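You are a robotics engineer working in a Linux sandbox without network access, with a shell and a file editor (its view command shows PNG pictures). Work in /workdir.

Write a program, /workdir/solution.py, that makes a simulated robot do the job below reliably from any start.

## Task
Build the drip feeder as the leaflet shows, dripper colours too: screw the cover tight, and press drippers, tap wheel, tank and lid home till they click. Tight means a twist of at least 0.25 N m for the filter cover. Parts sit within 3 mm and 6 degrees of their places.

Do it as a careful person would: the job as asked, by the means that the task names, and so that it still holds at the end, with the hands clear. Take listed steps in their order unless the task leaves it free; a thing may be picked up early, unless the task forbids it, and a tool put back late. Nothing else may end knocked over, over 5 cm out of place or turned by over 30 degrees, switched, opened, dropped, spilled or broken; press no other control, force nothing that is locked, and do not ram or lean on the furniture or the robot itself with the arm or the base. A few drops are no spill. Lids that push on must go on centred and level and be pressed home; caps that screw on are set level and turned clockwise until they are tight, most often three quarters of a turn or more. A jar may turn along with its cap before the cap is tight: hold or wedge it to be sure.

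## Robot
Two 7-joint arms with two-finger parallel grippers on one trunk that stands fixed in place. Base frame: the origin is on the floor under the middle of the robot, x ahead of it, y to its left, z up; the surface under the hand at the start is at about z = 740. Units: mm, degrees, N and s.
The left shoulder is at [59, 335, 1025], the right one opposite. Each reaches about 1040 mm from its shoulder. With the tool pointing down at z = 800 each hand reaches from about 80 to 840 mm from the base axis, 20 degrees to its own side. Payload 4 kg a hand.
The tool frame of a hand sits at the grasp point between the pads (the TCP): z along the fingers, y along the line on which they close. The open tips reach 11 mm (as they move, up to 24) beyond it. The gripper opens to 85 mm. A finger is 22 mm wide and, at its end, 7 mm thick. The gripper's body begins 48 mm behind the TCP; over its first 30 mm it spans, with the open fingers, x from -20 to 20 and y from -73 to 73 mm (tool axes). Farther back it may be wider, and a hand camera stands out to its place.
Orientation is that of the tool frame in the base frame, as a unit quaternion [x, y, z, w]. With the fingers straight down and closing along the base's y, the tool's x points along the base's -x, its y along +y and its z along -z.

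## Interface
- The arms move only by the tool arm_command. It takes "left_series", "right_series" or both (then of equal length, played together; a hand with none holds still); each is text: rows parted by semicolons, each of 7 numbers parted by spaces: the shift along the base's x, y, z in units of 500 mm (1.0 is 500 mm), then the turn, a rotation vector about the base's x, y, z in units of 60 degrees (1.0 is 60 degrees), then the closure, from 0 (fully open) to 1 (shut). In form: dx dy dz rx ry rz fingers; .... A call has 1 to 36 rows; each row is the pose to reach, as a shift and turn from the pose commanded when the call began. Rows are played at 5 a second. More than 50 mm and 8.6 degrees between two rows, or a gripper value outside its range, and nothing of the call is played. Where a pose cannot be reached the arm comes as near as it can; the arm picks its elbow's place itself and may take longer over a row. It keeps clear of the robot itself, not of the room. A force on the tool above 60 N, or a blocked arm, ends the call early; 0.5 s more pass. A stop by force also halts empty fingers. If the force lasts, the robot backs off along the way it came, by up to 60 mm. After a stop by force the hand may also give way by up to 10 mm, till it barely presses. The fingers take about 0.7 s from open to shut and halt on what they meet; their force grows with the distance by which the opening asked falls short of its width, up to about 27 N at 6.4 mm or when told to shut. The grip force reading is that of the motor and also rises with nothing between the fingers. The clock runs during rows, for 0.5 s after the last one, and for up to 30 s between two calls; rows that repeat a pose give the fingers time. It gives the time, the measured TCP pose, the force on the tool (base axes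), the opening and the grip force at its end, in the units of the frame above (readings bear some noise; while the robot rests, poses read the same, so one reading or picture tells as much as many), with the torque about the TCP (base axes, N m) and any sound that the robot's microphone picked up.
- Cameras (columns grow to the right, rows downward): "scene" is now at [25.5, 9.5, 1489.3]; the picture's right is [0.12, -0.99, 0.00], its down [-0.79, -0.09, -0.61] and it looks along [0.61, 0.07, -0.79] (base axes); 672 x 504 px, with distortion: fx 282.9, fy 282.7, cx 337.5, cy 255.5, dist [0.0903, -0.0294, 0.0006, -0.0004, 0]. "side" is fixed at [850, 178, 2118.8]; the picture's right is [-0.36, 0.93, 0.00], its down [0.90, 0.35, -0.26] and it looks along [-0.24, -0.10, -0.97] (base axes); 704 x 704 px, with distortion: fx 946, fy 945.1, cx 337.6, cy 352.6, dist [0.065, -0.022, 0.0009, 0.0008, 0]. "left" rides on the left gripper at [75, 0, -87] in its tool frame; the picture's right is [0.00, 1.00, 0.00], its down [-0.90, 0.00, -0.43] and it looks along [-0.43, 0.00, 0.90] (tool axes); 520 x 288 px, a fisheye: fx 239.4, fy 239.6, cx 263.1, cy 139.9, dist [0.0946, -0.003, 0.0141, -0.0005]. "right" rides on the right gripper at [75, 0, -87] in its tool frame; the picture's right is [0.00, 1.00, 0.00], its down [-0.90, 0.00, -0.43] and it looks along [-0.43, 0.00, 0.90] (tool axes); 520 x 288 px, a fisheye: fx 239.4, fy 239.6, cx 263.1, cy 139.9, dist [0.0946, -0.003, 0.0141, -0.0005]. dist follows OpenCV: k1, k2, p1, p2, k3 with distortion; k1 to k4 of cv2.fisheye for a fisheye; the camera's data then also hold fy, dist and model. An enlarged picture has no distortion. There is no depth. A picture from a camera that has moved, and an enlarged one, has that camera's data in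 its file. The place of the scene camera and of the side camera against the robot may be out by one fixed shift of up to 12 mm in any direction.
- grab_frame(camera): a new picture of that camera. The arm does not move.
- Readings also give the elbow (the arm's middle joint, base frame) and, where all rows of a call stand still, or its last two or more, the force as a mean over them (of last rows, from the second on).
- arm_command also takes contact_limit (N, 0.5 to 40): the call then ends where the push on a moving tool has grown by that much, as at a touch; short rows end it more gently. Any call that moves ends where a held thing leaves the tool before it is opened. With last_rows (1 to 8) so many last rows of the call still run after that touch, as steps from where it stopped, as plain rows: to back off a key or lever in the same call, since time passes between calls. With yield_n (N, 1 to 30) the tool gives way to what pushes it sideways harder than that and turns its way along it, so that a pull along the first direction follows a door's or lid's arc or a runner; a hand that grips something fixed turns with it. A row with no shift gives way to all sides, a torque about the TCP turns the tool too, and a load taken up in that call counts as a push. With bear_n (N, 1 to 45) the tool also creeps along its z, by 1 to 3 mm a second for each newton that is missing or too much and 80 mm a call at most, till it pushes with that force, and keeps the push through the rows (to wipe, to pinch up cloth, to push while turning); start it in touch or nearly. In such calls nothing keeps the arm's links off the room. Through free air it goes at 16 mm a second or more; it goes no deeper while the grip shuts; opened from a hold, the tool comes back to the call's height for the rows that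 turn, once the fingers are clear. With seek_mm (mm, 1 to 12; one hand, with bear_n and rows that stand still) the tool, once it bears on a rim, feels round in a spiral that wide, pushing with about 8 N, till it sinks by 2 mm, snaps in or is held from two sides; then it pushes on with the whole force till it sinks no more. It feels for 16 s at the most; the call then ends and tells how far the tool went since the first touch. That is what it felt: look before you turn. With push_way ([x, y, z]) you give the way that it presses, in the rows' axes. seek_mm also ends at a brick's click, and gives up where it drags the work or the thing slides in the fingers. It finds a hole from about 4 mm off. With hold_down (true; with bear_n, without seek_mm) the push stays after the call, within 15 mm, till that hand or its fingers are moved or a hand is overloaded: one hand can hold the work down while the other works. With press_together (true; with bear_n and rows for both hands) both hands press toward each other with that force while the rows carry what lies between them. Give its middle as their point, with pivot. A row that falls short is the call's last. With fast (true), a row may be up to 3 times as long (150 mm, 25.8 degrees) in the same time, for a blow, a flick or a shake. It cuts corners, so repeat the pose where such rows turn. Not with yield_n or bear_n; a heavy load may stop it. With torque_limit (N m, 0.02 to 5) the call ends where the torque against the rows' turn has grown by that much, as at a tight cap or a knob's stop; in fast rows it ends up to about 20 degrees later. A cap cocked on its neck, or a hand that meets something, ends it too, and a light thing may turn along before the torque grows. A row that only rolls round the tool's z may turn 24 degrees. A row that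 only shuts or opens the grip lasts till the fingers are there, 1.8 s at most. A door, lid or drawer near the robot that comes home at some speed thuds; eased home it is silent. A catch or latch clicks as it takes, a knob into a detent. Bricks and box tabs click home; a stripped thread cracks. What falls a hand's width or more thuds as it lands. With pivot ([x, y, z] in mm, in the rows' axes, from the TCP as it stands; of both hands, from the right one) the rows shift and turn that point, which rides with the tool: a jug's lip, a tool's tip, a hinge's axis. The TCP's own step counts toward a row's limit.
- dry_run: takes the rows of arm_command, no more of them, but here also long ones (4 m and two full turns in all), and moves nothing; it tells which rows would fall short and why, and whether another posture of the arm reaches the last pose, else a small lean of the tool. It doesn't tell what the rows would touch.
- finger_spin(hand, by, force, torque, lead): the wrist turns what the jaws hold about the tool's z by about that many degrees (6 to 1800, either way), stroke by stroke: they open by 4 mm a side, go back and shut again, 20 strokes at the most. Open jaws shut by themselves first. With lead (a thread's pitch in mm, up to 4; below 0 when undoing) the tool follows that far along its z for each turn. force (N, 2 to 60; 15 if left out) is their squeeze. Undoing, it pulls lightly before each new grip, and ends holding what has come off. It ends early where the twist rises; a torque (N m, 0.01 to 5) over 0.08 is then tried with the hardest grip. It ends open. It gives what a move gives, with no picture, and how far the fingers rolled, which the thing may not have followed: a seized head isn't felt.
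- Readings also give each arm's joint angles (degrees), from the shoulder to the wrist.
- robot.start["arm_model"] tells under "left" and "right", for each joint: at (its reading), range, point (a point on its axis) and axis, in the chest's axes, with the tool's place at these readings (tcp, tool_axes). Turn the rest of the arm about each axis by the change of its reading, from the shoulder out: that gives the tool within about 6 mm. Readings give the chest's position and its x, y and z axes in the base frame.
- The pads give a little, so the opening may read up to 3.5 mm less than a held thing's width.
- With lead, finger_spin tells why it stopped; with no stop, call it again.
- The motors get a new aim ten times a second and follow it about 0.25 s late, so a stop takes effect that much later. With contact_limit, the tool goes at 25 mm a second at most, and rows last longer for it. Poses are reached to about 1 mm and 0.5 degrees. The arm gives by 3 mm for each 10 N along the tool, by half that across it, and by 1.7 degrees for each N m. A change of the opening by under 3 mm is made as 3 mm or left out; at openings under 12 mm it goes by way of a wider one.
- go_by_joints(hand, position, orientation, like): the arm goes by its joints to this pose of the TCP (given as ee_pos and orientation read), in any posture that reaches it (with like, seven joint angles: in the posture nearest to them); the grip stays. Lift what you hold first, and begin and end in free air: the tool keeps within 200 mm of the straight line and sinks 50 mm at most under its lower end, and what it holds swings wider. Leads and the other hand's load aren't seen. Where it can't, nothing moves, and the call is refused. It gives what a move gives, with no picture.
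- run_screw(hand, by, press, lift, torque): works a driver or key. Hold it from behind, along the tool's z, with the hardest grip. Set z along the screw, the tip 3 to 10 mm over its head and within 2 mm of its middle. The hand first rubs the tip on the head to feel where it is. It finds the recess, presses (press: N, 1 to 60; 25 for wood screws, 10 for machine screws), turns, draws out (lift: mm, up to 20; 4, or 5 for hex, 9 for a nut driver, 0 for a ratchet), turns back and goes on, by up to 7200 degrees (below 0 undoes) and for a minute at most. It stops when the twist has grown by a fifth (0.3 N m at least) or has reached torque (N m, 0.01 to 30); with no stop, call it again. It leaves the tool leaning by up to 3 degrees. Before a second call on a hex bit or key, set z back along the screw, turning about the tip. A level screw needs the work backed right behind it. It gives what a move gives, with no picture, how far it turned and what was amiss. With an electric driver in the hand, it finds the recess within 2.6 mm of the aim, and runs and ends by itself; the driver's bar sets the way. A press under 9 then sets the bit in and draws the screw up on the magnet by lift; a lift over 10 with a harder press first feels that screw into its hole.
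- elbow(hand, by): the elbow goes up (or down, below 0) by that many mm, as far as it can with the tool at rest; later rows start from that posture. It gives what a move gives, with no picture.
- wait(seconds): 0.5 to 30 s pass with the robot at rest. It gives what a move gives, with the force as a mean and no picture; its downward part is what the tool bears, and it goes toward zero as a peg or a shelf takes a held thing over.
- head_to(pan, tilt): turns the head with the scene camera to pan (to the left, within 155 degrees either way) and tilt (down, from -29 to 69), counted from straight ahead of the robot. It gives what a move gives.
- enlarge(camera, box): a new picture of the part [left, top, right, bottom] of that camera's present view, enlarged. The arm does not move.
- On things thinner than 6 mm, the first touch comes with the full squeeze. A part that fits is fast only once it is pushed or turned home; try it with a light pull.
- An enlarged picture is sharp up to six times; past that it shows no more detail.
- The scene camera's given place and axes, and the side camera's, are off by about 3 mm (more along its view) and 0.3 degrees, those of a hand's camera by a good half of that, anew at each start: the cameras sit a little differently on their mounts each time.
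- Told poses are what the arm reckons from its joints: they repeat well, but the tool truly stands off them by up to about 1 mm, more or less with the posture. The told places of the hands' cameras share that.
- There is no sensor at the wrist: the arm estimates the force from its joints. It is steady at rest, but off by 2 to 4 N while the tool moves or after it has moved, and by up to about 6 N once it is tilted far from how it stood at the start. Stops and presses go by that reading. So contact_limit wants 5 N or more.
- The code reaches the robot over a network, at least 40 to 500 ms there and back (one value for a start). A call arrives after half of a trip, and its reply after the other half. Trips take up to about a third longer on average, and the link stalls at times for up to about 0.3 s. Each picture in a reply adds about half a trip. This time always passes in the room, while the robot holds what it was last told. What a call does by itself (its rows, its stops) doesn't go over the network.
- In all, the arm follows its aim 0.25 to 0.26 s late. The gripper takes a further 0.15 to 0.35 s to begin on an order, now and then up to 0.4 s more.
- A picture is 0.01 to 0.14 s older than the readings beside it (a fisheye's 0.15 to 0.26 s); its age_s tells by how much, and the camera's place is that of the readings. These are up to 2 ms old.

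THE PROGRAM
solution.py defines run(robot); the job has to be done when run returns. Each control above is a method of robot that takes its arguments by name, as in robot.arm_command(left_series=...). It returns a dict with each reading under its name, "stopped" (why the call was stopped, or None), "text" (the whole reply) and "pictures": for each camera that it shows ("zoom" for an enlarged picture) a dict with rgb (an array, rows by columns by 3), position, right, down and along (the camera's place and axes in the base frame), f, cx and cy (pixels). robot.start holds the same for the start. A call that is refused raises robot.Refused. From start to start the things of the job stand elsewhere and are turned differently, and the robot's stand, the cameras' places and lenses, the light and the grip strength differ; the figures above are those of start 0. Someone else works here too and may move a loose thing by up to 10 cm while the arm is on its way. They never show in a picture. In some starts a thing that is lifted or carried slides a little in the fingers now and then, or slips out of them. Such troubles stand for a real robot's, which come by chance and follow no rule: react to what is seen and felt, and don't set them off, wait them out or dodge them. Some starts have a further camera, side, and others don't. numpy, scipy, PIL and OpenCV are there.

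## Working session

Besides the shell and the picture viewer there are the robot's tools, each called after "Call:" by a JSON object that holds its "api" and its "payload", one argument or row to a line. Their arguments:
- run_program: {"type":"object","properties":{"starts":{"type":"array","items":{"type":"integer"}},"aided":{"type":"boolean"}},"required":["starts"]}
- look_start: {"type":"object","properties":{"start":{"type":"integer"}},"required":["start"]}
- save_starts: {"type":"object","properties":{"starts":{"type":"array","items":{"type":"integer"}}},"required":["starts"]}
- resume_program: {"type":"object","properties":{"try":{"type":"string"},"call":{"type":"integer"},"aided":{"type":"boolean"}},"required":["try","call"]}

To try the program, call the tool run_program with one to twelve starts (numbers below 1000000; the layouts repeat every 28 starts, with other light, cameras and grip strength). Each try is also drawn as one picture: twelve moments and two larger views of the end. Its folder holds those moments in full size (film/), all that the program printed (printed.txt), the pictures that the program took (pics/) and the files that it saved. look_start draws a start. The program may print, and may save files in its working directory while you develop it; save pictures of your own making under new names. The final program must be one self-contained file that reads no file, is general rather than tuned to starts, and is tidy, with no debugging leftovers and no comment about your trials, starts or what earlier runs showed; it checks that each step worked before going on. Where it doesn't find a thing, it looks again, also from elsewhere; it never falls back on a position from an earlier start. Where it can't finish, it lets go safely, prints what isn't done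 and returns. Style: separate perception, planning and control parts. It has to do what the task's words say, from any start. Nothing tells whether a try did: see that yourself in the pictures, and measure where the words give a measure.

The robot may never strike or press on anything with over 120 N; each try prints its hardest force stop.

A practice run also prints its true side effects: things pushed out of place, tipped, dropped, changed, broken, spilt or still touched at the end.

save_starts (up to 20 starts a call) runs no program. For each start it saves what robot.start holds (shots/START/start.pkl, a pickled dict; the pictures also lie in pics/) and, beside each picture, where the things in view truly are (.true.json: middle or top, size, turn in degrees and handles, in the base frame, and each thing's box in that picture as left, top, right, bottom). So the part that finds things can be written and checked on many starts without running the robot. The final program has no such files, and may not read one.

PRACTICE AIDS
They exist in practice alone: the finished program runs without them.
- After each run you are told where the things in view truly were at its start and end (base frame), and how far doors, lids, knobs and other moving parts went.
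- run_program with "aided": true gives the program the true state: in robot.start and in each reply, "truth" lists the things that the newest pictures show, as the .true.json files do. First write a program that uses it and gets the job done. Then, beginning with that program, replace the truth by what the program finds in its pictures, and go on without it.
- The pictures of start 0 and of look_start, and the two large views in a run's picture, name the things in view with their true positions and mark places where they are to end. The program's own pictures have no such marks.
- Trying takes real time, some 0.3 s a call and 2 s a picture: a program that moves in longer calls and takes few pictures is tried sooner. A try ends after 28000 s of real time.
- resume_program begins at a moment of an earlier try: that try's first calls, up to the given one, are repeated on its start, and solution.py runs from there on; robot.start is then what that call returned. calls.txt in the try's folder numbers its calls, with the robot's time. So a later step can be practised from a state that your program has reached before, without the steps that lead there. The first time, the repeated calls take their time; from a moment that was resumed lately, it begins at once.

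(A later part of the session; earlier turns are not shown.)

```bash
cd /workdir && cat src/a_geometry.py src/b_models.py
```

```text
import itertools
import re
from collections import Counter
from dataclasses import dataclass, field, replace
from functools import cache, cached_property

import cv2
import numpy as np
from scipy import ndimage
from scipy.spatial.transform import Rotation

# ----------------------------------------------------------------------------------------
# Geometry helpers (mm and degrees, base frame)
# ----------------------------------------------------------------------------------------

X, Y, UP = np.eye(3)


def vec(*values):
    return np.array(values, float)


def norm(v):
    return np.sqrt(np.einsum("...i,...i", v, v))


def unit(v):
    v = np.asarray(v, float)
    return v / np.maximum(norm(v), 1e-9)[..., None]


def cross(a, b):
    return a[..., [1, 2, 0]] * b[..., [2, 0, 1]] - a[..., [2, 0, 1]] * b[..., [1, 2, 0]]


def turns(vectors):
    """Rotation matrix (or a stack of them) of a rotation vector."""
    return Rotation.from_rotvec(vectors, degrees=True).as_matrix()


def turn(axis, degrees):
    return turns(np.asarray(degrees, float)[..., None] * axis)


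def rotvec(matrix):
    return Rotation.from_matrix(matrix).as_rotvec(degrees=True)


def angle_between(a, b):
    return np.degrees(np.arccos(np.clip(np.sum(unit(a) * unit(b), -1), -1, 1)))


def turn_between(a, b):
    """The angle of the rotation between two sets of axes (or stacks of them)."""
    return np.degrees(np.arccos(np.clip(((a * b).sum((-2, -1)) - 1) / 2, -1, 1)))


def heading(degrees):
    return vec(np.cos(np.radians(degrees)), np.sin(np.radians(degrees)), 0)


def basis(axis):
    """Two unit vectors square to the axis and to each other; the first is level."""
    first = unit(cross(UP, axis)) if abs(axis[2]) < 0.9999 else unit(cross(axis, X))
    return first, cross(axis, first)


def align(a, b):
    """The shortest rotation that takes direction a to direction b."""
    pivot = cross(a, b)
    return turn(unit(pivot) if norm(pivot) > 1e-9 else basis(a)[0], angle_between(a, b))


def circle(centre, axis, radius, count):
    """Points on a circle and the stretch of it that each stands for."""
    first, second = basis(axis)
    angles = (np.arange(count)[:, None] + 0.5) * 2 * np.pi / count
    return (centre + radius * (np.cos(angles) * first + np.sin(angles) * second),
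            (np.cos(angles) * second - np.sin(angles) * first) * radius * 2 * np.pi / count)


def segment(start, end, spacing):
    """Points along a line and the stretch of it that each stands for."""
    count = max(int(norm(end - start) / spacing), 1)
    shares = (np.arange(count)[:, None] + 0.5) / count
    return start + shares * (end - start), np.tile((end - start) / count, (count, 1))


def limbs(start, end, radii, eye, spacing):
    """The two lines that bound a rod or a cone as the eye sees it; none if it looks along it."""
    axis = unit(end - start)
    level = (eye - start) @ axis
    outward = eye - start - level * axis
    facing = (radii[0] + (radii[1] - radii[0]) * level / norm(end - start)) / max(norm(outward), 1e-6)
    if abs(facing) > 0.97:
        return []
    ways = [facing * unit(outward) + side * np.sqrt(1 - facing ** 2) * cross(axis, unit(outward)) for side in (-1, 1)]
    return [segment(start + radii[0] * way, end + radii[1] * way, spacing) for way in ways]


def join(curves):
    return tuple(np.vstack(column) for column in zip(*curves))


@dataclass
class Frame:
    """A rigid pose: origin p and axes R (as columns)."""
    p: np.ndarray
    R: np.ndarray

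    def to_world(self, points):
        return np.asarray(points, float) @ self.R.T + self.p

    def to_local(self, points):
        return (np.asarray(points, float) - self.p) @ self.R

    def shifted(self, by):
        return Frame(self.p + by, self.R)

    def turned(self, rotation, about):
        return Frame(about + rotation @ (self.p - about), rotation @ self.R)

    def moved(self, motion):
        return motion @ self

    def __matmul__(self, other):
        return Frame(self.to_world(other.p), self.R @ other.R)

    def inverse(self):
        return Frame(-self.R.T @ self.p, self.R.T)

    def is_near(self, other, distance, degrees):
        return norm(self.p - other.p) < distance and turn_between(self.R, other.R) < degrees


def tool_axes(yaw, lean=0.0):
    """Fingers down, leaning towards the heading `yaw`, with the camera on the far side."""
    return turn(UP, yaw) @ turn(Y, -lean) @ np.diag([1.0, -1.0, -1.0])


# ----------------------------------------------------------------------------------------
# Models: solids, the kit's parts, the fixtures and the gripper
# ----------------------------------------------------------------------------------------

TABLE_Z, BOARD_Z = 740.0, 750.0


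def box_distance(excess):
    return norm(np.maximum(excess, 0)) + np.minimum(excess.max(-1), 0)


class Cylinder:
    def __init__(self, centre, axis, half, radius):
        self.centre, self.axis, self.half, self.radius = centre, axis, half, radius
        self.extent = half * np.abs(axis) + radius * np.sqrt(np.maximum(1 - axis ** 2, 0))

    def distance(self, points):
        offset = points - self.centre
        height = offset @ self.axis
        radius = np.sqrt(np.maximum((offset ** 2).sum(-1) - height ** 2, 0))
        return box_distance(np.stack([radius - self.radius, np.abs(height) - self.half], -1))

    def corners(self):
        return np.vstack([circle(self.centre + h * self.axis, self.axis, self.radius, 16)[0]
                          for h in (-self.half, self.half)])


class Box:
    SIGNS = np.array(list(itertools.product((-1, 1), repeat=3)))

    def __init__(self, frame, low, high):
        self.half = (vec(*high) - low) / 2
        self.centre, self.R = frame.to_world(self.half + low), frame.R
        self.extent = np.abs(self.R) @ self.half

    def distance(self, points):
        return box_distance(np.abs((points - self.centre) @ self.R) - self.half)

    def corners(self):
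        return self.centre + (self.SIGNS * self.half) @ self.R.T

    def edges(self, spacing):
        corners = self.corners()
        return [segment(corners[a], corners[b], spacing) for a, b in itertools.combinations(range(8), 2)
                if a ^ b in (1, 2, 4)]


class Heap:
    """Crumpled cloth, known by the signed distance to its outline on a grid over the table."""
    HEIGHT = 70.0

    def __init__(self, origin, cell, outline_distance):
        self.origin, self.cell, self.outline_distance = origin, cell, outline_distance
        covered = origin + cell * np.argwhere(outline_distance < 8)
        self.extent = vec(*np.ptp(covered, axis=0), self.HEIGHT) / 2
        self.centre = vec(*covered.min(0), TABLE_Z) + self.extent

    def distance(self, points):
        cells = (points[:, :2] - self.origin).T / self.cell
        outside = ndimage.map_coordinates(self.outline_distance, cells, order=1, mode="nearest")
        return np.maximum(outside, 0.7 * (points[:, 2] - TABLE_Z - np.clip(8 - outside, 0, self.HEIGHT)))


@dataclass(frozen=True, eq=False)
class Shape:
    """A turned part. Heights count from its middle, towards the end that is up when built in."""
    name: str
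    sections: tuple   # (from, to, radius at from, radius at to, paint); paint None is the part's colour
    bores: tuple      # (from, to, radius)
    rings: tuple      # (height, radius) of the circles that show as edges
    bevels: tuple = ()  # (height, radius) of the circles that show only against the background
    peg: float = 0.0  # how much of it is in a hole when it stands upright
    lobes: int = 0    # how many lobes its widest section has

    @property
    def half(self):
        return self.sections[-1][1]

    @property
    def radius(self):
        return max(max(section[2:4]) for section in self.sections)

    @property
    def size(self):
        """No point of it lies farther from its middle."""
        return np.hypot(self.half, self.radius)

    @property
    def long(self):
        return self.half > self.radius

    def width_at(self, height):
        return 2 * max(max(r0, r1) for low, high, r0, r1, _ in self.sections if low <= height <= high)


DRIPPER = Shape("dripper",
                ((-19.5, -18.3, 2.9, 4, "black"), (-18.3, -7.7, 4, 4, "black"), (-7.7, -7.1, 9.65, 10.25, None),
                 (-7.1, 7.2, 10.25, 10.25, None), (7.2, 7.8, 10.25, 9.65, None), (7.8, 13.8, 2.4, 2.4, None),
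                 (13.8, 19.5, 3.25, 2, None)),
                (), ((-19.6, 2.85), (-7.7, 9.65), (7.8, 9.65), (19.4, 2)),
                bevels=((-7.1, 10.25), (7.2, 10.25)), peg=11.8)
WHEEL = Shape("tap wheel",
              ((-7, -3.2, 11.3, 11.3, None), (-3.2, 3.7, 16, 16, None), (3.7, 7, 12, 11.3, None)),
              ((-7, 3, 4),), ((-7, 4), (-6.8, 11.3), (-3.2, 15.95), (3.7, 15.95), (6.8, 11.3)), lobes=8)
SCREEN = Shape("filter screen",
               ((-26, -18, 15, 15, None), (-18, 18, 13.5, 13.5, None), (18, 26, 15, 15, None)),
               ((-26, 26, 11),), ((-25.9, 14.9), (-26, 11), (-18, 14.9), (18, 14.9), (25.9, 14.9), (26, 11)))
SEAL = Shape("orange seal",
             ((-6.5, -5, 9.4, 10.2, None), (-5, -1.4, 10.2, 10.2, None), (-1.4, 5.7, 16, 16, None),
              (5.7, 6.5, 16, 15.3, None)),
             ((-6.5, 6.5, 5),), ((-6.5, 5), (-6.4, 9.4), (-1.3, 15.9), (6.5, 15.3), (6.5, 5)), bevels=((5.7, 16),))
COVER = Shape("filter cover",
              ((-24.5, 8, 29.35, 29.35, None), (8, 10.7, 28.8, 28.8, None), (10.7, 24.5, 13, 13, None)),
              ((-24.5, 8, 26.5), (10, 24.5, 8)), ((-24.4, 29.25), (10.55, 28.65), (24.3, 12.7), (24.6, 9)))
TANK = Shape("feed tank",
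             ((-59.5, -47.5, 6.9, 6.9, None), (-47.5, -40.5, 10, 27, None), (-40.5, 59.5, 27, 27, None)),
             ((-38, 59.5, 25),),
             ((-59.4, 5.5), (-47.5, 6.9), (-40.4, 27), (-37, 27), (59.5, 27), (59.5, 25),
              *((mark + side, 27) for mark in (-14.9, 6.2, 27.3, 48.4) for side in (-0.5, 0.5))), peg=12)
LID = Shape("tank lid",
            ((-13, -1, 30, 30, None), (-1, 13, 8.8, 8.8, None)),
            ((-13, -4, 27.5),), ((-13.1, 29.95), (-1, 29.75), (-0.9, 8.9), (12.8, 8.45)))

COLOURS = {WHEEL: "yellow", SCREEN: "grey", SEAL: "orange", COVER: "black", TANK: "grey", LID: "yellow"}
DRIPPER_COLOURS = ("red", "green", "blue")
SEARCH_ORDER = (DRIPPER, LID, WHEEL, SEAL, COVER, TANK, SCREEN)   # the plainest to tell come first


@dataclass(frozen=True)
class Fitting:
    """Where a kind of part may be gripped and how it goes in."""
    bands: tuple           # (from, to, cost) of the stretches of its side that the pads may take
    places: tuple          # of its middle when it is home, in the feeder's frame
    entry: float           # how far above its place it would come to rest on its mate's rim
    clicks: bool = False   # it is pressed home till it clicks
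    thread: float = 0.0    # how far it is screwed down
    soft: bool = False     # it has to be held lightly to stay round


FITTINGS = {   # in the leaflet's order
    DRIPPER: Fitting(((-7.7, 7.8, 0),), tuple((-40, 100 - 40 * i, 43.7) for i in range(6)), 11.8, clicks=True),
    WHEEL: Fitting(((-3.2, 3.7, 0),), ((35, -60, 47),), 10, clicks=True),
    SCREEN: Fitting(((18, 26, 0),), ((35, 45, 42),), 44),
    SEAL: Fitting(((-1.4, 6.5, 0),), ((35, 45, 69.4),), 5.1, soft=True),
    COVER: Fitting(((-10, 8, 0), (10.7, 24.5, 1)), ((35, 45, 70),), 14.5, thread=9.3),
    TANK: Fitting(((-25, 5, 0.3), (-5, 25, 0), (15, 45, 0.3)), ((35, 45, 141),), 13, clicks=True),
    LID: Fitting(((-1, 13, 0), (-13, -1, 1)), ((35, 45, 204),), 9.5, clicks=True),
}


@dataclass(eq=False)
class Part:
    shape: Shape
    colour: str
    centre: np.ndarray
    axis: np.ndarray
    spoke: np.ndarray = field(default_factory=lambda: heading(10))   # towards one of its lobes
    score: float = 0.0
    squash: np.ndarray = field(default_factory=lambda: np.zeros(3))  # the share of its width that it gives

    @property
    def kind(self):
        return self.shape, self.colour

    @property
    def name(self):
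        return f"{self.colour} dripper" if self.shape is DRIPPER else self.shape.name

    def at(self, height):
        return self.centre + height * self.axis

    def moved(self, motion):
        return replace(self, centre=motion.to_world(self.centre), axis=motion.R @ self.axis,
                       spoke=motion.R @ self.spoke, squash=motion.R @ self.squash)

    def solids(self):
        return [Cylinder(self.at((low + high) / 2), self.axis, (high - low) / 2, max(r0, r1))
                for low, high, r0, r1, _ in self.shape.sections]

    def contains(self, points, skin):
        """Which points lie deeper than `skin` in the material."""
        height = (points - self.centre) @ self.axis
        radius = norm(points - self.at(height[..., None]))
        inside = np.zeros(height.shape, bool)
        for low, high, r0, r1, _ in self.shape.sections:
            wall = r0 + (r1 - r0) * (height - low) / (high - low)
            inside |= (height > low + skin / 4) & (height < high - skin / 4) & (radius < wall - skin)
        for low, high, r in self.shape.bores:
            inside &= ~((height > low - skin) & (height < high + skin) & (radius < r + skin))
        return inside

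    def hulls(self):
        """For each section, points whose convex hull it is."""
        ring = circle(0, self.axis, 1, 24)[0]
        return [np.vstack([self.at(low) + r0 * ring, self.at(high) + r1 * ring])
                for low, high, r0, r1, _ in self.shape.sections]

    def footing(self):
        """Points of its skin that it may rest on; upright, its peg is taken to be in a hole."""
        points = np.vstack(self.hulls())
        sunk = self.shape.peg if self.axis[2] > 0.97 else 0
        return points[(points - self.centre) @ self.axis > sunk - self.shape.half - 0.1]

    def patches(self, eye):
        """Convex patches and their paints, in the order in which to paint them."""
        level = (eye - self.centre) @ self.axis
        patches = [(abs(level - (low + high) / 2), hull, paint or self.colour)
                   for hull, (low, high, _, _, paint) in zip(self.hulls(), self.shape.sections)]
        patches = [patch[1:] for patch in sorted(patches, key=lambda patch: -patch[0])]
        end = np.sign(level) * self.shape.half
        return patches + [(circle(self.at(end), self.axis, r, 16)[0], "hollow")
                          for low, high, r in self.shape.bores if end in (low, high) and abs(level) > abs(end)]

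    def outline(self, eye):
        """Samples of the edges and limbs that the part itself does not hide."""
        shape = self.shape
        spacing = shape.radius / 8
        curves = [circle(self.at(h), self.axis, r, max(int(7 * r / spacing), 8)) for h, r in shape.bevels + shape.rings]
        soft = sum(len(points) for points, _ in curves[:len(shape.bevels)])
        for low, high, r0, r1, _ in shape.sections:
            if high - low > 3:
                curves += limbs(self.at(low), self.at(high), (r0, r1), eye, spacing)
        points, stretches = join(curves)
        sight = unit(eye - points)[:, None]
        shown = ~self.contains(points[:, None] + np.geomspace(0.7, 2 * shape.size, 28)[:, None] * sight, 0.2).any(1)
        shown[:soft] &= ~self.contains((points[:, None] + vec(-1.5, -0.5, 0.5)[:, None] * sight)[:soft], 0.04).any(1)
        points, stretches = points[shown], stretches[shown]
        return self.deformed(points), 10 * (self.deformed(points + stretches / 10) - self.deformed(points))

    def deformed(self, points):
        """Points of the turned shape, moved in to the hollows between its lobes and by its squash."""
        radial = points - self.at(((points - self.centre) @ self.axis)[:, None])
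        across = cross(self.axis, self.spoke)
        angle = np.arctan2(radial @ across, radial @ cross(across, self.axis))
        depth = np.clip(1 - 1.35 * np.cos(self.shape.lobes * angle), 0, 2) * (norm(radial) > self.shape.radius - 1)
        return points - depth[:, None] * unit(radial) - np.outer(radial @ unit(self.squash), self.squash)

    def spins(self):
        """The part as it is and, if it has lobes, turned by shares of a lobe."""
        turns = np.arange(3) * 120 / self.shape.lobes if self.shape.lobes else [0.0]
        return [replace(self, spoke=turn(self.axis, degrees) @ self.spoke) for degrees in turns]


def solids_of(parts):
    return [solid for part in parts for solid in part.solids()]


@dataclass
class Fixture:
    """A thing that stands upright and stays where it is."""
    frame: Frame
    score: float = 0.0

    @property
    def centre(self):
        return self.frame.p

    def moved(self, motion):
        return replace(self, frame=motion @ self.frame)

    def box(self, corners):
        return Box(self.frame, *corners)


class Board(Fixture):
    """The plywood board with its two dripper racks and the tank's stand; z = 0 on its top."""
    colour = "wood"
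    SLAB = ((-130, -340, -10), (130, 340, 0))
    BLOCKS = (((-99, -314, 0), (-71, -176, 16)), ((-39, -314, 0), (-11, -176, 16)),
              ((44, 254, 0), (96, 306, 20)))
    HOLES = [((x, y, 16), 4.5) for x in (-85, -25) for y in (-190, -245, -300)] + [((70, 280, 20), 7)]

    def solids(self):
        return [self.box(corners) for corners in (self.SLAB, *self.BLOCKS)]

    def patches(self, eye):
        return [(self.box(self.SLAB).corners(), "wood")]

    def outline(self, eye):
        holes = [circle(self.frame.to_world(centre), UP, radius, 8) for centre, radius in self.HOLES]
        return unhidden(*join(holes + [edge for box in self.solids() for edge in box.edges(12)]), eye, self.solids())


class Feeder(Fixture):
    """The feeder's base; z = 0 under the middle of its plate, the row of holes towards -x."""
    colour = "black"
    PLATE = ((-75, -130, 0), (75, 130, 8.3))
    MANIFOLD = ((-55, -120, 8), (-25, 120, 36))
    HOLES = [(-40, 100 - 40 * i, 36) for i in range(6)]
    RODS = (   # (from, to, radius, paint): two pipes, the tap's post, its spindle and the filter bowl
        ((35, -48, 18), (35, 19, 18), 6, "white"), ((-25, -60, 18), (23, -60, 18), 6, "white"),
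        ((35, -60, 8), (35, -60, 40), 12, "black"), ((35, -60, 40), (35, -60, 50), 4, "hollow"),
        ((35, 45, 8), (35, 45, 60), 26.1, "hollow"))
    RIMS = (((35, -60, 40), 12), ((35, -60, 50), 3), ((35, 45, 60), 26.1), ((35, 45, 60), 21.9))

    def solids(self):
        rods = [(*self.frame.to_world([start, end]), radius) for start, end, radius, _ in self.RODS]
        return [self.box(self.PLATE), *(Cylinder((a + b) / 2, unit(b - a), norm(b - a) / 2, radius) for a, b, radius in rods),
                self.box(self.MANIFOLD)]

    def patches(self, eye):
        paints = "black", *(rod[3] for rod in self.RODS), "white"
        return [(solid.corners(), paint) for solid, paint in zip(self.solids(), paints)]

    def outline(self, eye):
        rounds = [(hole, 4.45) for hole in self.HOLES] + list(self.RIMS)
        curves = [circle(self.frame.to_world(centre), UP, radius, int(12 + radius)) for centre, radius in rounds]
        for start, end, radius, _ in self.RODS:
            curves += limbs(*self.frame.to_world([start, end]), (radius, radius), eye, 5)
        curves += self.box(self.PLATE).edges(12) + self.box(self.MANIFOLD).edges(8)
        return unhidden(*join(curves), eye, self.solids())


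class Leaflet(Fixture):
    """The leaflet on its stand; the origin is the middle of the sheet's lower edge."""
    colour = "white"
    WIDTH, LENGTH, LEAN = 420.0, 297.0, 25.8

    @property
    def sheet(self):
        """Frame of the sheet: z runs up it, y to its left, x into it."""
        return Frame(self.frame.p, self.frame.R @ turn(Y, self.LEAN))

    def face(self):
        return self.sheet.to_world([(0, side * self.WIDTH / 2, up * self.LENGTH)
                                    for side, up in ((1, 0), (-1, 0), (-1, 1), (1, 1))])

    def solids(self):
        half = self.WIDTH / 2
        return [Box(self.sheet, (-3, -half - 3, 0), (25, half + 3, self.LENGTH + 3)),
                self.box(((75, -half, 0), (200, half, 150)))]

    def patches(self, eye):
        return [(self.face(), "white")]

    def outline(self, eye):
        face = self.face()
        return join([segment(a, b, 12) for a, b in zip(face, np.roll(face, 1, 0))])


@dataclass
class Assembly:
    """The feeder with the parts that are built into it, as seen around the point `centre`."""
    feeder: Feeder
    parts: list
    centre: np.ndarray

    def moved(self, motion):
        return Assembly(self.feeder.moved(motion), [part.moved(motion) for part in self.parts], motion.to_world(self.centre))

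    def outline(self, eye):
        curves = [unhidden(*self.feeder.outline(eye), eye, solids_of(self.parts))]
        for part in self.parts:
            if part.shape not in (SCREEN, SEAL):
                points, stretches = part.outline(eye)
                others = self.feeder.solids() + solids_of(other for other in self.parts if other is not part)
                curves.append(unhidden(points[::3], 3 * stretches[::3], eye, others))
        return join(curves)


def unhidden(points, stretches, eye, solids):
    """The samples of an outline that none of the solids hides from the eye."""
    along = (points[:, None] + np.geomspace(1.5, 130, 26)[:, None] * unit(eye - points)[:, None]).reshape(-1, 3)
    hidden = np.zeros(len(along), bool)
    for solid in solids:
        near = np.flatnonzero((np.abs(along - solid.centre) < solid.extent).all(1))
        hidden[near] |= solid.distance(along[near]) < -0.25
    shown = ~hidden.reshape(len(points), 26).any(1)
    return points[shown], stretches[shown]


@dataclass
class Gripper:
    """The gripper at a pose and an opening."""
    tool: Frame
    opening: float

    @property
    def centre(self):
        return self.tool.p

    def moved(self, motion):
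        return replace(self, tool=motion @ self.tool)

    @staticmethod
    def tip(opening):
        """How far the finger tips reach beyond the TCP."""
        return np.sqrt(57.1 ** 2 - (opening / 2 - 5.4) ** 2) - 32.6

    def solids(self):
        tip, inner = self.tip(self.opening), self.opening / 2
        finger = (((-11.5, inner - 0.5, tip - 39), (11.5, inner + 8.5, tip + 0.5)),
                  ((-14, inner + 5, tip - 60), (14, inner + 15, tip - 6)),
                  ((-20, inner - 2, -90), (20, inner + 40, tip - 39)))
        return [Box(Frame(self.tool.p, self.tool.R @ turn(UP, side)), *corners)
                for side in (0, 180) for corners in finger] + [Box(self.tool, (-22, -60, -110), (22, 60, -48))]

    def outline(self, eye):
        """The edges of the pads that the hand's camera sees against the background."""
        tip, inner = self.tip(self.opening), self.opening / 2 + 0.27
        lines = (((-11, inner, tip - 26), (-11, inner, tip - 5)), ((-6, inner, tip), (6, inner, tip)),
                 ((10.2, inner + 1.5, tip - 0.6), (10.2, inner + 6, tip - 0.6)))
        return join([segment(*self.tool.to_world(vec(1, side, 1) * ends), spacing)
                     for side in (-1, 1) for ends, spacing in zip(lines, (1, 1, 0.3))])

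    @classmethod
    def finger_spheres(cls, opening):
        """The fingers as (x, y, z, radius) in the tool frame."""
        tip, inner = cls.tip(opening), opening / 2
        pad = [(x, inner + y, tip - z, 2) for x in (-9, -4.5, 0, 4.5, 9) for y in (2, 5.3)
               for z in (2, 6.5, 12, 18, 26, 35) if abs(x) < 9 or z > 2]
        pad += [(x, inner + 3.7, tip - 3.7, 3.7) for x in (-7.3, 7.3)]
        back = [(x, inner + 10, tip - z, 4) for x in (-4, 4) for z in (10.5, 17, 24, 32)]
        knuckle = [(x, inner + y, tip - z, 8) for x in (-6, 6) for y, z in ((8, 46), (18, 48), (27, 48))]
        link = [(x, inner + 27 + share * (34 - inner), tip - 48 - share * 48, 11)
                for x in (-8, 8) for share in (0.35, 0.7, 1)]
        one = np.array(pad + back + knuckle + link, float)
        return np.vstack([one, one * vec(1, -1, 1, 1)])

    @classmethod
    def spheres(cls, opening):
        return np.vstack([cls.finger_spheres(opening), cls.body_spheres()])

    @staticmethod
    def body_spheres():
        palm = [(0, y, z, 21) for y, z in ((-12, -68), (12, -68), (-25, -88), (25, -88))]
        wrist = [(0, 0, z, r) for z, r in ((-125, 43), (-155, 46), (-190, 50), (-230, 50), (-270, 52), (-310, 56))]
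        box = [(-42, y, z, 17) for y in (-8, 8) for z in (-92, -116)]
        camera = [(82, y, -102, 23) for y in (-6, 6)] + [(62, y, -148, 29) for y in (-28, 0, 28)]
        return np.array(palm + wrist + box + camera, float)


def inset(corners, point):
    """How far a point lies inside an outline on the table."""
    return cv2.pointPolygonTest(corners.astype(np.float32), tuple(map(float, point[:2])), True)


@dataclass
class World:
    """What is known of the table."""
    table: np.ndarray   # the corners of its top
    board: Board
    feeder: Feeder
    leaflet: Leaflet
    heaps: list = field(default_factory=list)
    loose: list = field(default_factory=list)
    built: list = field(default_factory=list)
    seats: list = field(default_factory=list)     # the parts still to be built in, each at its place
    shunned: list = field(default_factory=list)   # tool poses that have led to trouble

    def missing(self):
        """The kinds of the parts that are still needed and not known to lie anywhere."""
        return list((Counter(seat.kind for seat in self.seats) - Counter(part.kind for part in self.loose)).elements())

    def take_in(self, found):
        """Parts that were found replace those known so far; the ones not seen are kept."""
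        known, self.loose = self.loose, list(found)
        for part in known:
            if part.kind in self.missing() and all(norm(part.centre - new.centre) > 20 for new in found):
                self.loose.append(part)

    def forget(self, part):
        self.loose = [other for other in self.loose if norm(other.centre - part.centre) > 1]

    def move_feeder(self, feeder):
        motion = feeder.frame @ self.feeder.frame.inverse()
        self.feeder = feeder
        for part in self.built + self.seats:
            part.centre, part.spoke = motion.to_world(part.centre), motion.R @ part.spoke

    def floors(self):
        table = Box(Frame(vec(0, 0, TABLE_Z), np.eye(3)), (-2000, -2000, -500), (2000, 2000, 0))
        return [table] + self.board.solids() + self.feeder.solids() + solids_of(self.built)

    def solids(self, without=None):
        return self.floors() + self.leaflet.solids() + solids_of(part for part in self.loose if part is not without)

    def floor_under(self, points, margin):
        """Height of the highest floor that reaches `margin` past each point on all sides."""
        heights = np.full(len(points), TABLE_Z)
        low, high = points.min(0), points.max(0)
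        for solid in self.floors()[1:]:
            if (solid.centre + solid.extent < low)[:2].any() or (solid.centre - solid.extent > high)[:2].any():
                continue
            over = solid.distance(points * vec(1, 1, 0) + UP * solid.centre[2]) < -margin
            heights[over] = np.maximum(heights[over], solid.centre[2] + solid.extent[2])
        return heights

    def drop_heights(self, part, centres, margin):
        """How far the part would fall from each of these places."""
        points = (part.footing() - part.centre + centres[:, None]).reshape(-1, 3)
        return (points[:, 2] - self.floor_under(points, margin)).reshape(len(centres), -1).min(1)
```

```bash
cd /workdir && cat src/e1_paths.py src/e2_grasps.py
```

```text
# ----------------------------------------------------------------------------------------
# Planning: free space and paths
# ----------------------------------------------------------------------------------------

ARCHES = np.array([(0, 0, 0), (0, 0, 30), (0, 0, 70), (-40, 0, 120), (-100, 0, 60), (-120, 0, 180)], float)
PATH_ROOM = 22.0   # the gap that a travelling hand keeps
BRISK, GENTLE = (46.0, 8.2), (18.0, 6.0)   # shift and turn from row to row, of an empty and of a loaded hand


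def parking_place(side):
    return vec(380, 560 * side, 1000)


def obstacles(world, model, without=None):
    """The solids that this arm must keep off, the other, parked hand among them."""
    parked = Cylinder(parking_place(-model.side) + 200 * UP, UP, 220, 100)
    return world.solids(without) + [parked]


def clearance(solids, p, R, spheres, cap=30.0):
    """Least gap (up to `cap`) between the solids and spheres carried by each of the tool poses."""
    points = (spheres[:, :3] @ R.transpose(0, 2, 1) + p[:, None]).reshape(-1, 3)
    radii = np.tile(spheres[:, 3], len(p))
    gaps = np.full(len(points), cap)
    low, high = (points - radii[:, None]).min(0) - cap, (points + radii[:, None]).max(0) + cap
    for solid in solids:
        if (solid.centre + solid.extent > low).all() and (solid.centre - solid.extent < high).all():
            near = np.flatnonzero(points[:, 2] - radii - cap < solid.centre[2] + solid.extent[2])
            gaps[near] = np.minimum(gaps[near], solid.distance(points[near]) - radii[near])
    return gaps.reshape(len(p), -1).min(1)


def shortfall(value, wanted):
    """0 when a clearance is as wanted, 1 when there is none."""
    return np.clip(1 - value / wanted, 0, None)


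def part_spheres(part):
    """Spheres that enclose a part."""
    shape = part.shape
    heights = np.linspace(-1, 1, 5) * max(shape.half - shape.radius / 2, 0)
    return np.array([(*part.at(h), 1.15 * shape.radius) for h in heights])


def path_shares():
    """Along a fine path: how much of the way is done, and how much of the arch is risen."""
    share = np.linspace(0, 1, 121)
    return share * share * (3 - 2 * share), np.sin(np.pi / 2 * np.clip(np.minimum(share, 1 - share) / 0.3, 0, 1))


def straight_path(start, goal, long_way):
    """Tool poses of a straight travel that rolls the short or the long way round."""
    swing = align(start.R[:, 2], goal.R[:, 2])
    twist = rotvec(start.R.T @ swing.T @ goal.R)[2]
    twist -= 360 * np.sign(twist) * long_way
    travel, _ = path_shares()
    return start.p + np.outer(travel, goal.p - start.p), turns(np.outer(travel, rotvec(swing))) @ start.R @ turn(UP, travel * twist)


def joint_path(model, joints, end, start, goal):
    """Tool poses of a travel on which all joints move evenly."""
    travel, _ = path_shares()
    p, R, _, _ = model.forward(joints + np.outer(travel, end - joints))
    p += np.outer(1 - travel, start.p - p[0]) + np.outer(travel, goal.p - p[-1])
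    return p, turns(np.outer(1 - travel, rotvec(start.R @ R[0].T)) + np.outer(travel, rotvec(goal.R @ R[-1].T))) @ R


def space_rows(p, R, step, turn_step):
    """Pick from a fine path the poses that make rows of even length, gentler at both ends."""
    length = np.r_[0, np.cumsum(np.maximum(norm(np.diff(p, axis=0)) / step, turn_between(R[1:], R[:-1]) / turn_step))]
    ease = min(0.4, length[-1] / 3)
    marks = np.r_[np.linspace(ease, length[-1] - ease, int(np.ceil(length[-1] - 2 * ease)) + 1), length[-1]]
    at = np.interp(marks, length, np.arange(len(p)))
    before = np.minimum(at.astype(int), len(p) - 2)
    return [Frame(p[i] + s * (p[i + 1] - p[i]), turns(s * rotvec(R[i + 1] @ R[i].T)) @ R[i])
            for i, s in zip(before, at - before)]


class PathPlanner:
    """Finds clear ways that an arm can follow; `spheres` stand for its hand and what that holds."""

    def __init__(self, model, solids, spheres, pace):
        self.model, self.solids, self.spheres, self.pace = model, solids, spheres, pace

    def gaps(self, p, R):
        return clearance(self.solids, p, R, self.spheres)

    def follow(self, joints, rows):
        """The posture in which the rows leave the arm, or None if it cannot follow them."""
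        for row in rows:
            joints = self.model.follow(joints, row)
            if joints is None:
                break
        return joints

    def arched(self, joints, p, R):
        """The rows of the lowest arch of a path that is clear and can be followed, and the posture at its end."""
        ends, tries = self.gaps(p[[0, -1]], R[[0, -1]]), 0
        for lift in ARCHES:
            raised = p + np.outer(path_shares()[1], lift)
            needed = np.minimum(ends[0] + norm(raised - p[0]) / 8, ends[1] + norm(raised - p[-1]) / 8) - 1
            if tries < 3 and (self.gaps(raised[::2], R[::2]) >= np.minimum(needed[::2], PATH_ROOM)).all():
                rows, tries = space_rows(raised, R, *self.pace), tries + 1
                posture = self.follow(joints, rows)
                if posture is not None:
                    return rows, posture
        return None, None

    def legs(self, joints, start, goal):
        """Direct ways into a fair posture as (rows, posture at the end), best first."""
        model, found = self.model, []
        end, fair = model.best_posture(goal, joints)
        for path in (straight_path(start, goal, False), straight_path(start, goal, True),
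                     joint_path(model, joints, end, start, goal)):
            rows, posture = self.arched(joints, *path)
            excess = model.cost(posture, model.swivel(posture)) - min(fair, 6) if rows else np.inf
            if excess < 3.5:
                found.append((excess + len(rows) * self.pace[1] / 120, rows, posture))
                if found[-1][0] < 2.2:
                    break
        return [leg[1:] for leg in sorted(found, key=lambda leg: leg[0])]

    def waypoints(self, start, goal):
        """Free poses to go by when there is no direct way: backed off from either end, then out in the open."""
        poses = [end.shifted(rise * UP - back * end.R[:, 2]) for back, rise in ((70, 30), (20, 110)) for end in (start, goal)]
        places = vec(500, 200 * self.model.side, 1020), vec(620, 380 * self.model.side, 1020)
        poses += [Frame(place, R) for place in places for R in (goal.R, start.R)]
        poses += [Frame(place, tool_axes(yaw, lean)) for lean in (0.0, 45.0, -45.0) for place in places
                  for yaw in (0.0, 90.0, 270.0, 180.0)]
        return [pose for pose in poses if self.gaps(pose.p[None], pose.R[None])[0] > 10]

    def routes(self, joints, start, goal):
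        """The rows of ways to the goal, the direct ones first."""
        for rows, _ in self.legs(joints, start, goal):
            yield rows
        for waypoint in self.waypoints(start, goal):
            for first, posture in self.legs(joints, start, waypoint):
                for second, _ in self.legs(posture, waypoint, goal):
                    yield first + second

    def way_out(self, joints, start):
        """The straight shift that best takes the hand clear of what it has let go."""
        shares, back = np.linspace(0.15, 1, 7), -start.R[:, 2]

        def merit(shift):
            gaps = self.gaps(start.p + np.outer(shares, shift), np.tile(start.R, (len(shares), 1, 1)))
            reachable = self.follow(joints, [start.shifted(shift * share) for share in shares[::3]]) is not None
            return 5 * min(gaps.min(), 3) + gaps[-1] + 30 * reachable

        inward = unit(self.model.shoulder - start.p)
        return max((60 * unit(way) for way in (back, back + UP, UP, UP + back + inward / 2, back + inward / 2)), key=merit)


# ----------------------------------------------------------------------------------------
# Planning: grasps
# ----------------------------------------------------------------------------------------

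STANDOFF = 70.0     # how far back from a grasp the hand stops to look
HOVER = 22.0        # how far above its mate's rim a part is held to be lined up
FINGER_ROOM = 3.0   # how far each finger opens to let go
ROOMS = ((8.0, 0.0), (5.0, 0.5), (2.8, 1.5))   # gaps for the open fingers beside a part, and their costs
AZIMUTHS = np.arange(0.0, 360.0, 10.0)


@dataclass(eq=False)
class Holds:
    """Ways to hold a part by its sides, all with the same lean of the tool from the part's axis."""
    lean: float
    width: float
    middles: np.ndarray   # of the part, in the tool frame
    costs: np.ndarray

    def poses(self, part):
        """Tool places [hold, azimuth] and tool axes [azimuth], all round the part's axis."""
        R = np.array([*basis(part.axis), part.axis]).T @ turn(UP, AZIMUTHS) @ tool_axes(0.0, self.lean)
        return part.centre - (R @ self.middles.T).transpose(2, 0, 1), R

    def only(self, chosen):
        return replace(self, middles=self.middles[chosen], costs=self.costs[chosen])


@dataclass
class Grasp:
    """Which arm takes a part and where, how wide it opens for it, and where it takes it to."""
    arm: object
    part: Part
    tool: Frame
    width: float
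    opening: float
    goal: Frame
    seat: Part   # None if the part is only laid out in the open
    cost: float

    @property
    def standoff(self):
        return self.tool.shifted(-STANDOFF * self.tool.R[:, 2])


@cache
def list_holds(shape):
    """Holds with enough of the pads on the part and nothing else of the gripper near it, best first."""
    groups = {}
    leans = (-55.0, -45.0, -35.0, -24.0, -12.0, 0.0, 10.0, 20.0, 32.0, 45.0, 57.0, 67.0, 77.0, 87.0)
    for (low, high, band_cost), lean in itertools.product(FITTINGS[shape].bands, leans):
        width, axis = shape.width_at((low + high) / 2), turn(Y, -lean) @ -UP
        tip, spheres = Gripper.tip(width), Gripper.spheres(width + 4)
        for aside, depth in itertools.product((-7, -3.5, 0, 3.5, 7), (0.5, 2, 4, 6, 9, 13)):
            middle = vec(aside, 0, tip - depth) - axis * (low + high) / 2
            line = middle + np.linspace(low, high, 24)[:, None] * axis
            contact = np.clip(np.minimum(11 - np.abs(line[:, 0]), tip - line[:, 2]) / 4, 0, 1).mean() * (high - low)
            solids = Part(shape, "", middle, axis).solids()
            if contact > 3 and clearance(solids, np.zeros((1, 3)), np.eye(3)[None], spheres)[0] > 1.2:
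                cost = band_cost + 3 * shortfall(contact, min(high - low, 14)) + abs(aside) / 14
                groups.setdefault((lean, width), []).append((middle, cost + max(lean / 60, -lean / 30)))
    holds = [Holds(*key, *map(np.array, zip(*group))) for key, group in groups.items()]
    return sorted(holds, key=lambda group: group.costs.min())


def list_pinches(part):
    """Poses in which level fingers close on two opposite spots of a part: (cost, pose, width), best first."""
    rims = np.array(part.hulls()).reshape(-1, 2, 24, 3)
    points = np.vstack([(rims[:, 0] + share * (rims[:, 1] - rims[:, 0])).reshape(-1, 3) for share in np.linspace(0, 1, 11)])
    pinches = []
    yaws = np.degrees(np.arctan2(part.axis[1], part.axis[0])) + np.arange(0.0, 360.0, 5.0)
    for yaw, lean in [*itertools.product(yaws, [0.0]), *itertools.product(yaws[::2], (20.0, -20.0, 40.0, -40.0, 55.0, 68.0))]:
        R = tool_axes(yaw, lean)
        local = (points - part.centre) @ R
        for aside, depth in itertools.product((0, -4, 4, -7, 7), (-6.5, -5, 3, 5, 7.5)):
            between = local[(np.abs(local[:, 0] - aside) < 11) & (local[:, 2] < depth)]
            if not len(between):
                continue
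            low, high = (between[np.abs(between[:, 1] - end) < 0.3].mean(0)
                         for end in (between[:, 1].min(), between[:, 1].max()))
            width, middle, skew = high[1] - low[1], (low + high) / 2, angle_between(high - low, Y)
            overlap = min(min(11 - abs(spot[0] - aside), depth - spot[2]) for spot in (low, high))
            if 10 < width < 72 and skew < 55 and overlap > 1:
                cost = skew / 10 + max(skew - 18, 0) / 4 + norm(middle[::2]) / 8 + 3 * shortfall(overlap, 5) + abs(lean) / 40
                pinches.append((cost, Frame(part.centre + R @ vec(aside, middle[1], depth - Gripper.tip(width)), R), width))
    return sorted(pinches, key=lambda pinch: pinch[0])


def resting_cost(shape, axis):
    """How far a part that is let go with its axis like this is from resting in a handy way."""
    tilt = angle_between(axis, UP)
    lying = np.abs(tilt - 90) / 15
    if shape.long:
        return lying if shape.peg else np.minimum(lying, (90 - np.abs(tilt - 90)) / 5)
    return np.where(tilt < 65, tilt / 15, 5 + np.maximum(tilt - 90, 0) / 4)


class GraspPlanner:
    """Weighs the ways in which one arm can move one part: by room for the hand, posture and the way to go.

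    With `close`, the hand is at the part already and is to turn only a little.
    """

    def __init__(self, world, arm, part, close=False):
        self.world, self.arm, self.part, self.close = world, arm, part, close
        self.solids = obstacles(world, arm.model, without=part)

    def finger_costs(self, p, R, width, room):
        spheres = np.vstack([Gripper.finger_spheres(opening) for opening in (width, min(width + 2 * room, 85))])
        gaps, cloth = clearance(self.solids, p, R, spheres, 4.0), clearance(self.world.heaps, p, R, spheres, 8.0)
        return np.where(gaps > 0.7, 3 * shortfall(gaps, 4) ** 2 + np.minimum(3 * shortfall(cloth, 8), 9), np.inf)

    def hand_costs(self, p, R, back, first):
        """Costs of reaching these poses and those `back` from them, and the postures that it takes.

        `first` tells that they are the next poses that the arm goes to.
        """
        gaps, cloth = (np.minimum(*(clearance(solids, one, R, Gripper.body_spheres(), 20.0) for one in (p, p + back)))
                       for solids in (self.solids, self.world.heaps))
        costs = np.where(gaps > 6, 3 * shortfall(gaps, 20) ** 2 + np.minimum(2 * shortfall(cloth, 20), 9), np.inf)
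        for pose in self.world.shunned:
            costs += 2.5 * (norm(p - pose.p) < 30) * (turn_between(R, pose.R) < 25)
        (joints, there), (_, before) = self.arm.model.postures(p, R), self.arm.model.postures(p + back, R)
        worst = np.maximum(there, before) + first * np.abs(joints - self.arm.joints).max(-1) / 200
        if first and self.close:
            costs += turn_between(R, self.arm.tool.R) / 30
        return costs + worst.min(1), joints[np.arange(len(p)), worst.argmin(1)]

    def rate(self, p, R, back, width, rooms, first=False):
        """For tool places [hold, way] and axes [way]: costs, the best gaps for the fingers, and postures [way]."""
        hand, joints = self.hand_costs(p.mean(0), R, back, first)
        costs, gaps = np.full(p.shape[:2], np.inf), np.zeros(p.shape[:2])
        holds, ways = np.nonzero(np.isfinite(hand) & np.ones((len(p), 1), bool))
        for room, extra in rooms[::-1]:
            if len(holds):
                cost = hand[ways] + extra + self.finger_costs(p[holds, ways], R[ways], width, room)
                better = cost < costs[holds, ways]
                holds, ways = holds[better], ways[better]
                costs[holds, ways], gaps[holds, ways] = cost[better], room
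        return costs, gaps, joints

    def rate_taking(self, p, R, width):
        costs, gaps, joints = self.rate(p, R, -STANDOFF * R[:, :, 2], width, ROOMS, first=True)
        return costs, np.minimum(width + 2 * gaps, 85), joints

    def rate_leaving(self, p, R, rise, width, first=False):
        costs, _, joints = self.rate(p, R, (rise + HOVER) * UP, width, [(FINGER_ROOM, 0.0)], first)
        return costs, joints

    def suits(self, R):
        """Which of these tool axes are worth weighing."""
        return turn_between(R, self.arm.tool.R) < 22 if self.close else R[..., 2, 2] < 0.2

    def fitting(self, bound):
        """The best grasp that brings the part to its seat in one go, if it costs under `bound`."""
        part, best = self.part, None
        seat = next(seat for seat in self.world.seats if seat.kind == part.kind)
        ends = [part, replace(part, axis=-part.axis)] if part.shape is SCREEN else [part]
        for holds, part in itertools.product(list_holds(seat.shape), ends):
            if holds.costs.min() >= bound:
                break
            holds = holds.only(holds.costs < bound)
            p, R = holds.poses(part)
            ways = self.suits(R)
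            if not ways.any():
                continue
            p, R = p[:, ways], R[ways]
            taking, openings, joints = self.rate_taking(p, R, holds.width)
            taking += holds.costs[:, None]
            chosen = np.flatnonzero(taking.min(1) < bound)
            if not len(chosen):
                continue
            goal_p, goal_R = holds.only(chosen).poses(seat)
            seating, goal_joints = self.rate_leaving(goal_p, goal_R, FITTINGS[seat.shape].entry, holds.width)
            total = taking[chosen, :, None] + seating[:, None] + np.abs(joints[:, None] - goal_joints).max(-1) / 150
            h, a, b = np.unravel_index(total.argmin(), total.shape)
            if total[h, a, b] < bound:
                bound = total[h, a, b]
                best = Grasp(self.arm, part, Frame(p[chosen[h], a], R[a]), holds.width, openings[chosen[h], a],
                             Frame(goal_p[h, b], goal_R[b]), seat, bound)
        return best

    def seating(self, home, seat):
        """The best of the poses that `home` gives when turned round the seat, or None if none has room."""
        spins = turn(UP, AZIMUTHS)
        p, R = seat.centre + spins @ (home.p - seat.centre), spins @ home.R
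        costs, _ = self.rate_leaving(p[None], R, FITTINGS[seat.shape].entry, self.arm.opening, first=True)
        return Frame(p[costs.argmin()], R[costs.argmin()]) if np.isfinite(costs.min()) else None

    @cached_property
    def open_place(self):
        """The nearest spot on the bare table that has room all round and is in easy reach."""
        spots = [(x, y, TABLE_Z + 8) for x in range(360, 720, 15) for y in range(-480, 481, 15)]
        spots = np.array([spot for spot in spots if inset(self.world.table, spot) > 140], float)
        room = np.min([solid.distance(spots) for solid in self.solids[1:] + self.world.heaps], 0)
        reach = norm((spots - self.arm.model.shoulder)[:, :2])
        costs = 12 * shortfall(room, self.part.shape.half + 45) + np.abs(reach - 450) / 150
        return spots[(costs + norm(spots - self.part.centre) / 200).argmin()]

    def laying(self, tool, joints, width):
        """The best pose in which to let go of the part, held as by `tool`, in the open, and its cost."""
        load, place = self.part.moved(tool.inverse()), self.open_place
        tipped = np.array([tool_axes(0.0, lean) for lean in np.arange(-48.0, 73.0, 12.0)])
        resting = resting_cost(load.shape, tipped @ load.axis)
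        best = None, np.inf
        for i in np.argsort(resting):
            if resting[i] < best[1]:
                rise = 1.5 - ((np.vstack(load.hulls()) - load.centre) @ tipped[i].T)[:, 2].min()
                R = turn(UP, AZIMUTHS) @ tipped[i]
                p = vec(*place[:2], TABLE_Z + rise) - R @ load.centre
                p[:, 2] += max(1.5 - clearance(self.solids[:1], p[:1], R[:1], Gripper.finger_spheres(width))[0], 0)
                costs, postures = self.rate_leaving(p[None], R, 0, width)
                facing = R @ load.axis @ unit(self.arm.model.shoulder - place)
                costs = costs[0] + resting[i] + np.abs(joints - postures).max(-1) / 150 + 0.4 * (1 - facing)
                if costs.min() < best[1]:
                    best = Frame(p[costs.argmin()], R[costs.argmin()]), costs.min()
        return best

    def shifting(self, bound):
        """The best grasp that takes the part out into the open and lays it down there, if it costs under `bound`."""
        best = None
        for cost, tool, width in list_pinches(self.part):
            p, R = tool.p[None], tool.R[None]
            if cost + 1 >= bound:
                break
            if not self.suits(tool.R) or np.isinf(self.finger_costs(p, R, width, ROOMS[-1][0])):
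                continue
            taking, openings, joints = self.rate_taking(p[None], R, width)
            cost += taking[0, 0]
            if cost + 1 < bound:
                goal, laying = self.laying(tool, joints[0], width)
                if cost + laying < bound:
                    bound = cost + laying
                    best = Grasp(self.arm, self.part, tool, width, openings[0, 0], goal, None, bound)
        return best


def plan_inspection(world, arm, point):
    """The best pose from which a hand's camera sees a point aslant."""
    R = turn(UP, AZIMUTHS) @ tool_axes(0.0, -25.0)
    p = point - 85 * R[:, :, 2]
    costs, _ = GraspPlanner(world, arm, None).hand_costs(p, R, 0 * UP, True)
    return Frame(p[costs.argmin()], R[costs.argmin()])


def plan_screwing(world, arms, middle):
    """The arm, and its poses before and at the cover with this middle, that best screw it down; None if none reaches it."""
    R, best = turn(UP, AZIMUTHS) @ tool_axes(0.0), (np.inf, None)
    place = middle + (Gripper.tip(2 * COVER.radius) - 14) * UP
    for arm, lean in itertools.product(arms, (0.0, 12.0)):
        leaning = turn(unit(cross(place - arm.model.shoulder, UP)), lean)
        before = place + leaning @ UP * 55
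        planner = GraspPlanner(world, arm, None)
        costs = lean / 6 + sum(planner.hand_costs(np.tile(p, (len(R), 1)), axes, 0 * UP, True)[0]
                               for p, axes in ((place, R), (before, leaning @ R)))
        if costs.min() < best[0]:
            best = costs.min(), (arm, Frame(before, leaning @ R[costs.argmin()]), Frame(place, R[costs.argmin()]))
    return best[1]


def plan_next_grasp(world, arms, patience):
    """The best grasp towards the next step of the leaflet, or None.

    A part goes straight to its seat if that is easy, and else into the open first.
    `patience` tells how often that has been done in vain.
    """
    planners = [GraspPlanner(world, arm, part) for part in world.loose if part.shape is world.seats[0].shape for arm in arms]
    for way, bound in ((GraspPlanner.fitting, 8.5 + 3 * patience), (GraspPlanner.shifting, 12),
                       (GraspPlanner.fitting, 25), (GraspPlanner.shifting, 35)):
        best = None
        for planner in planners:
            best = way(planner, best.cost if best else bound) or best
        if best:
            return best
    return None
```

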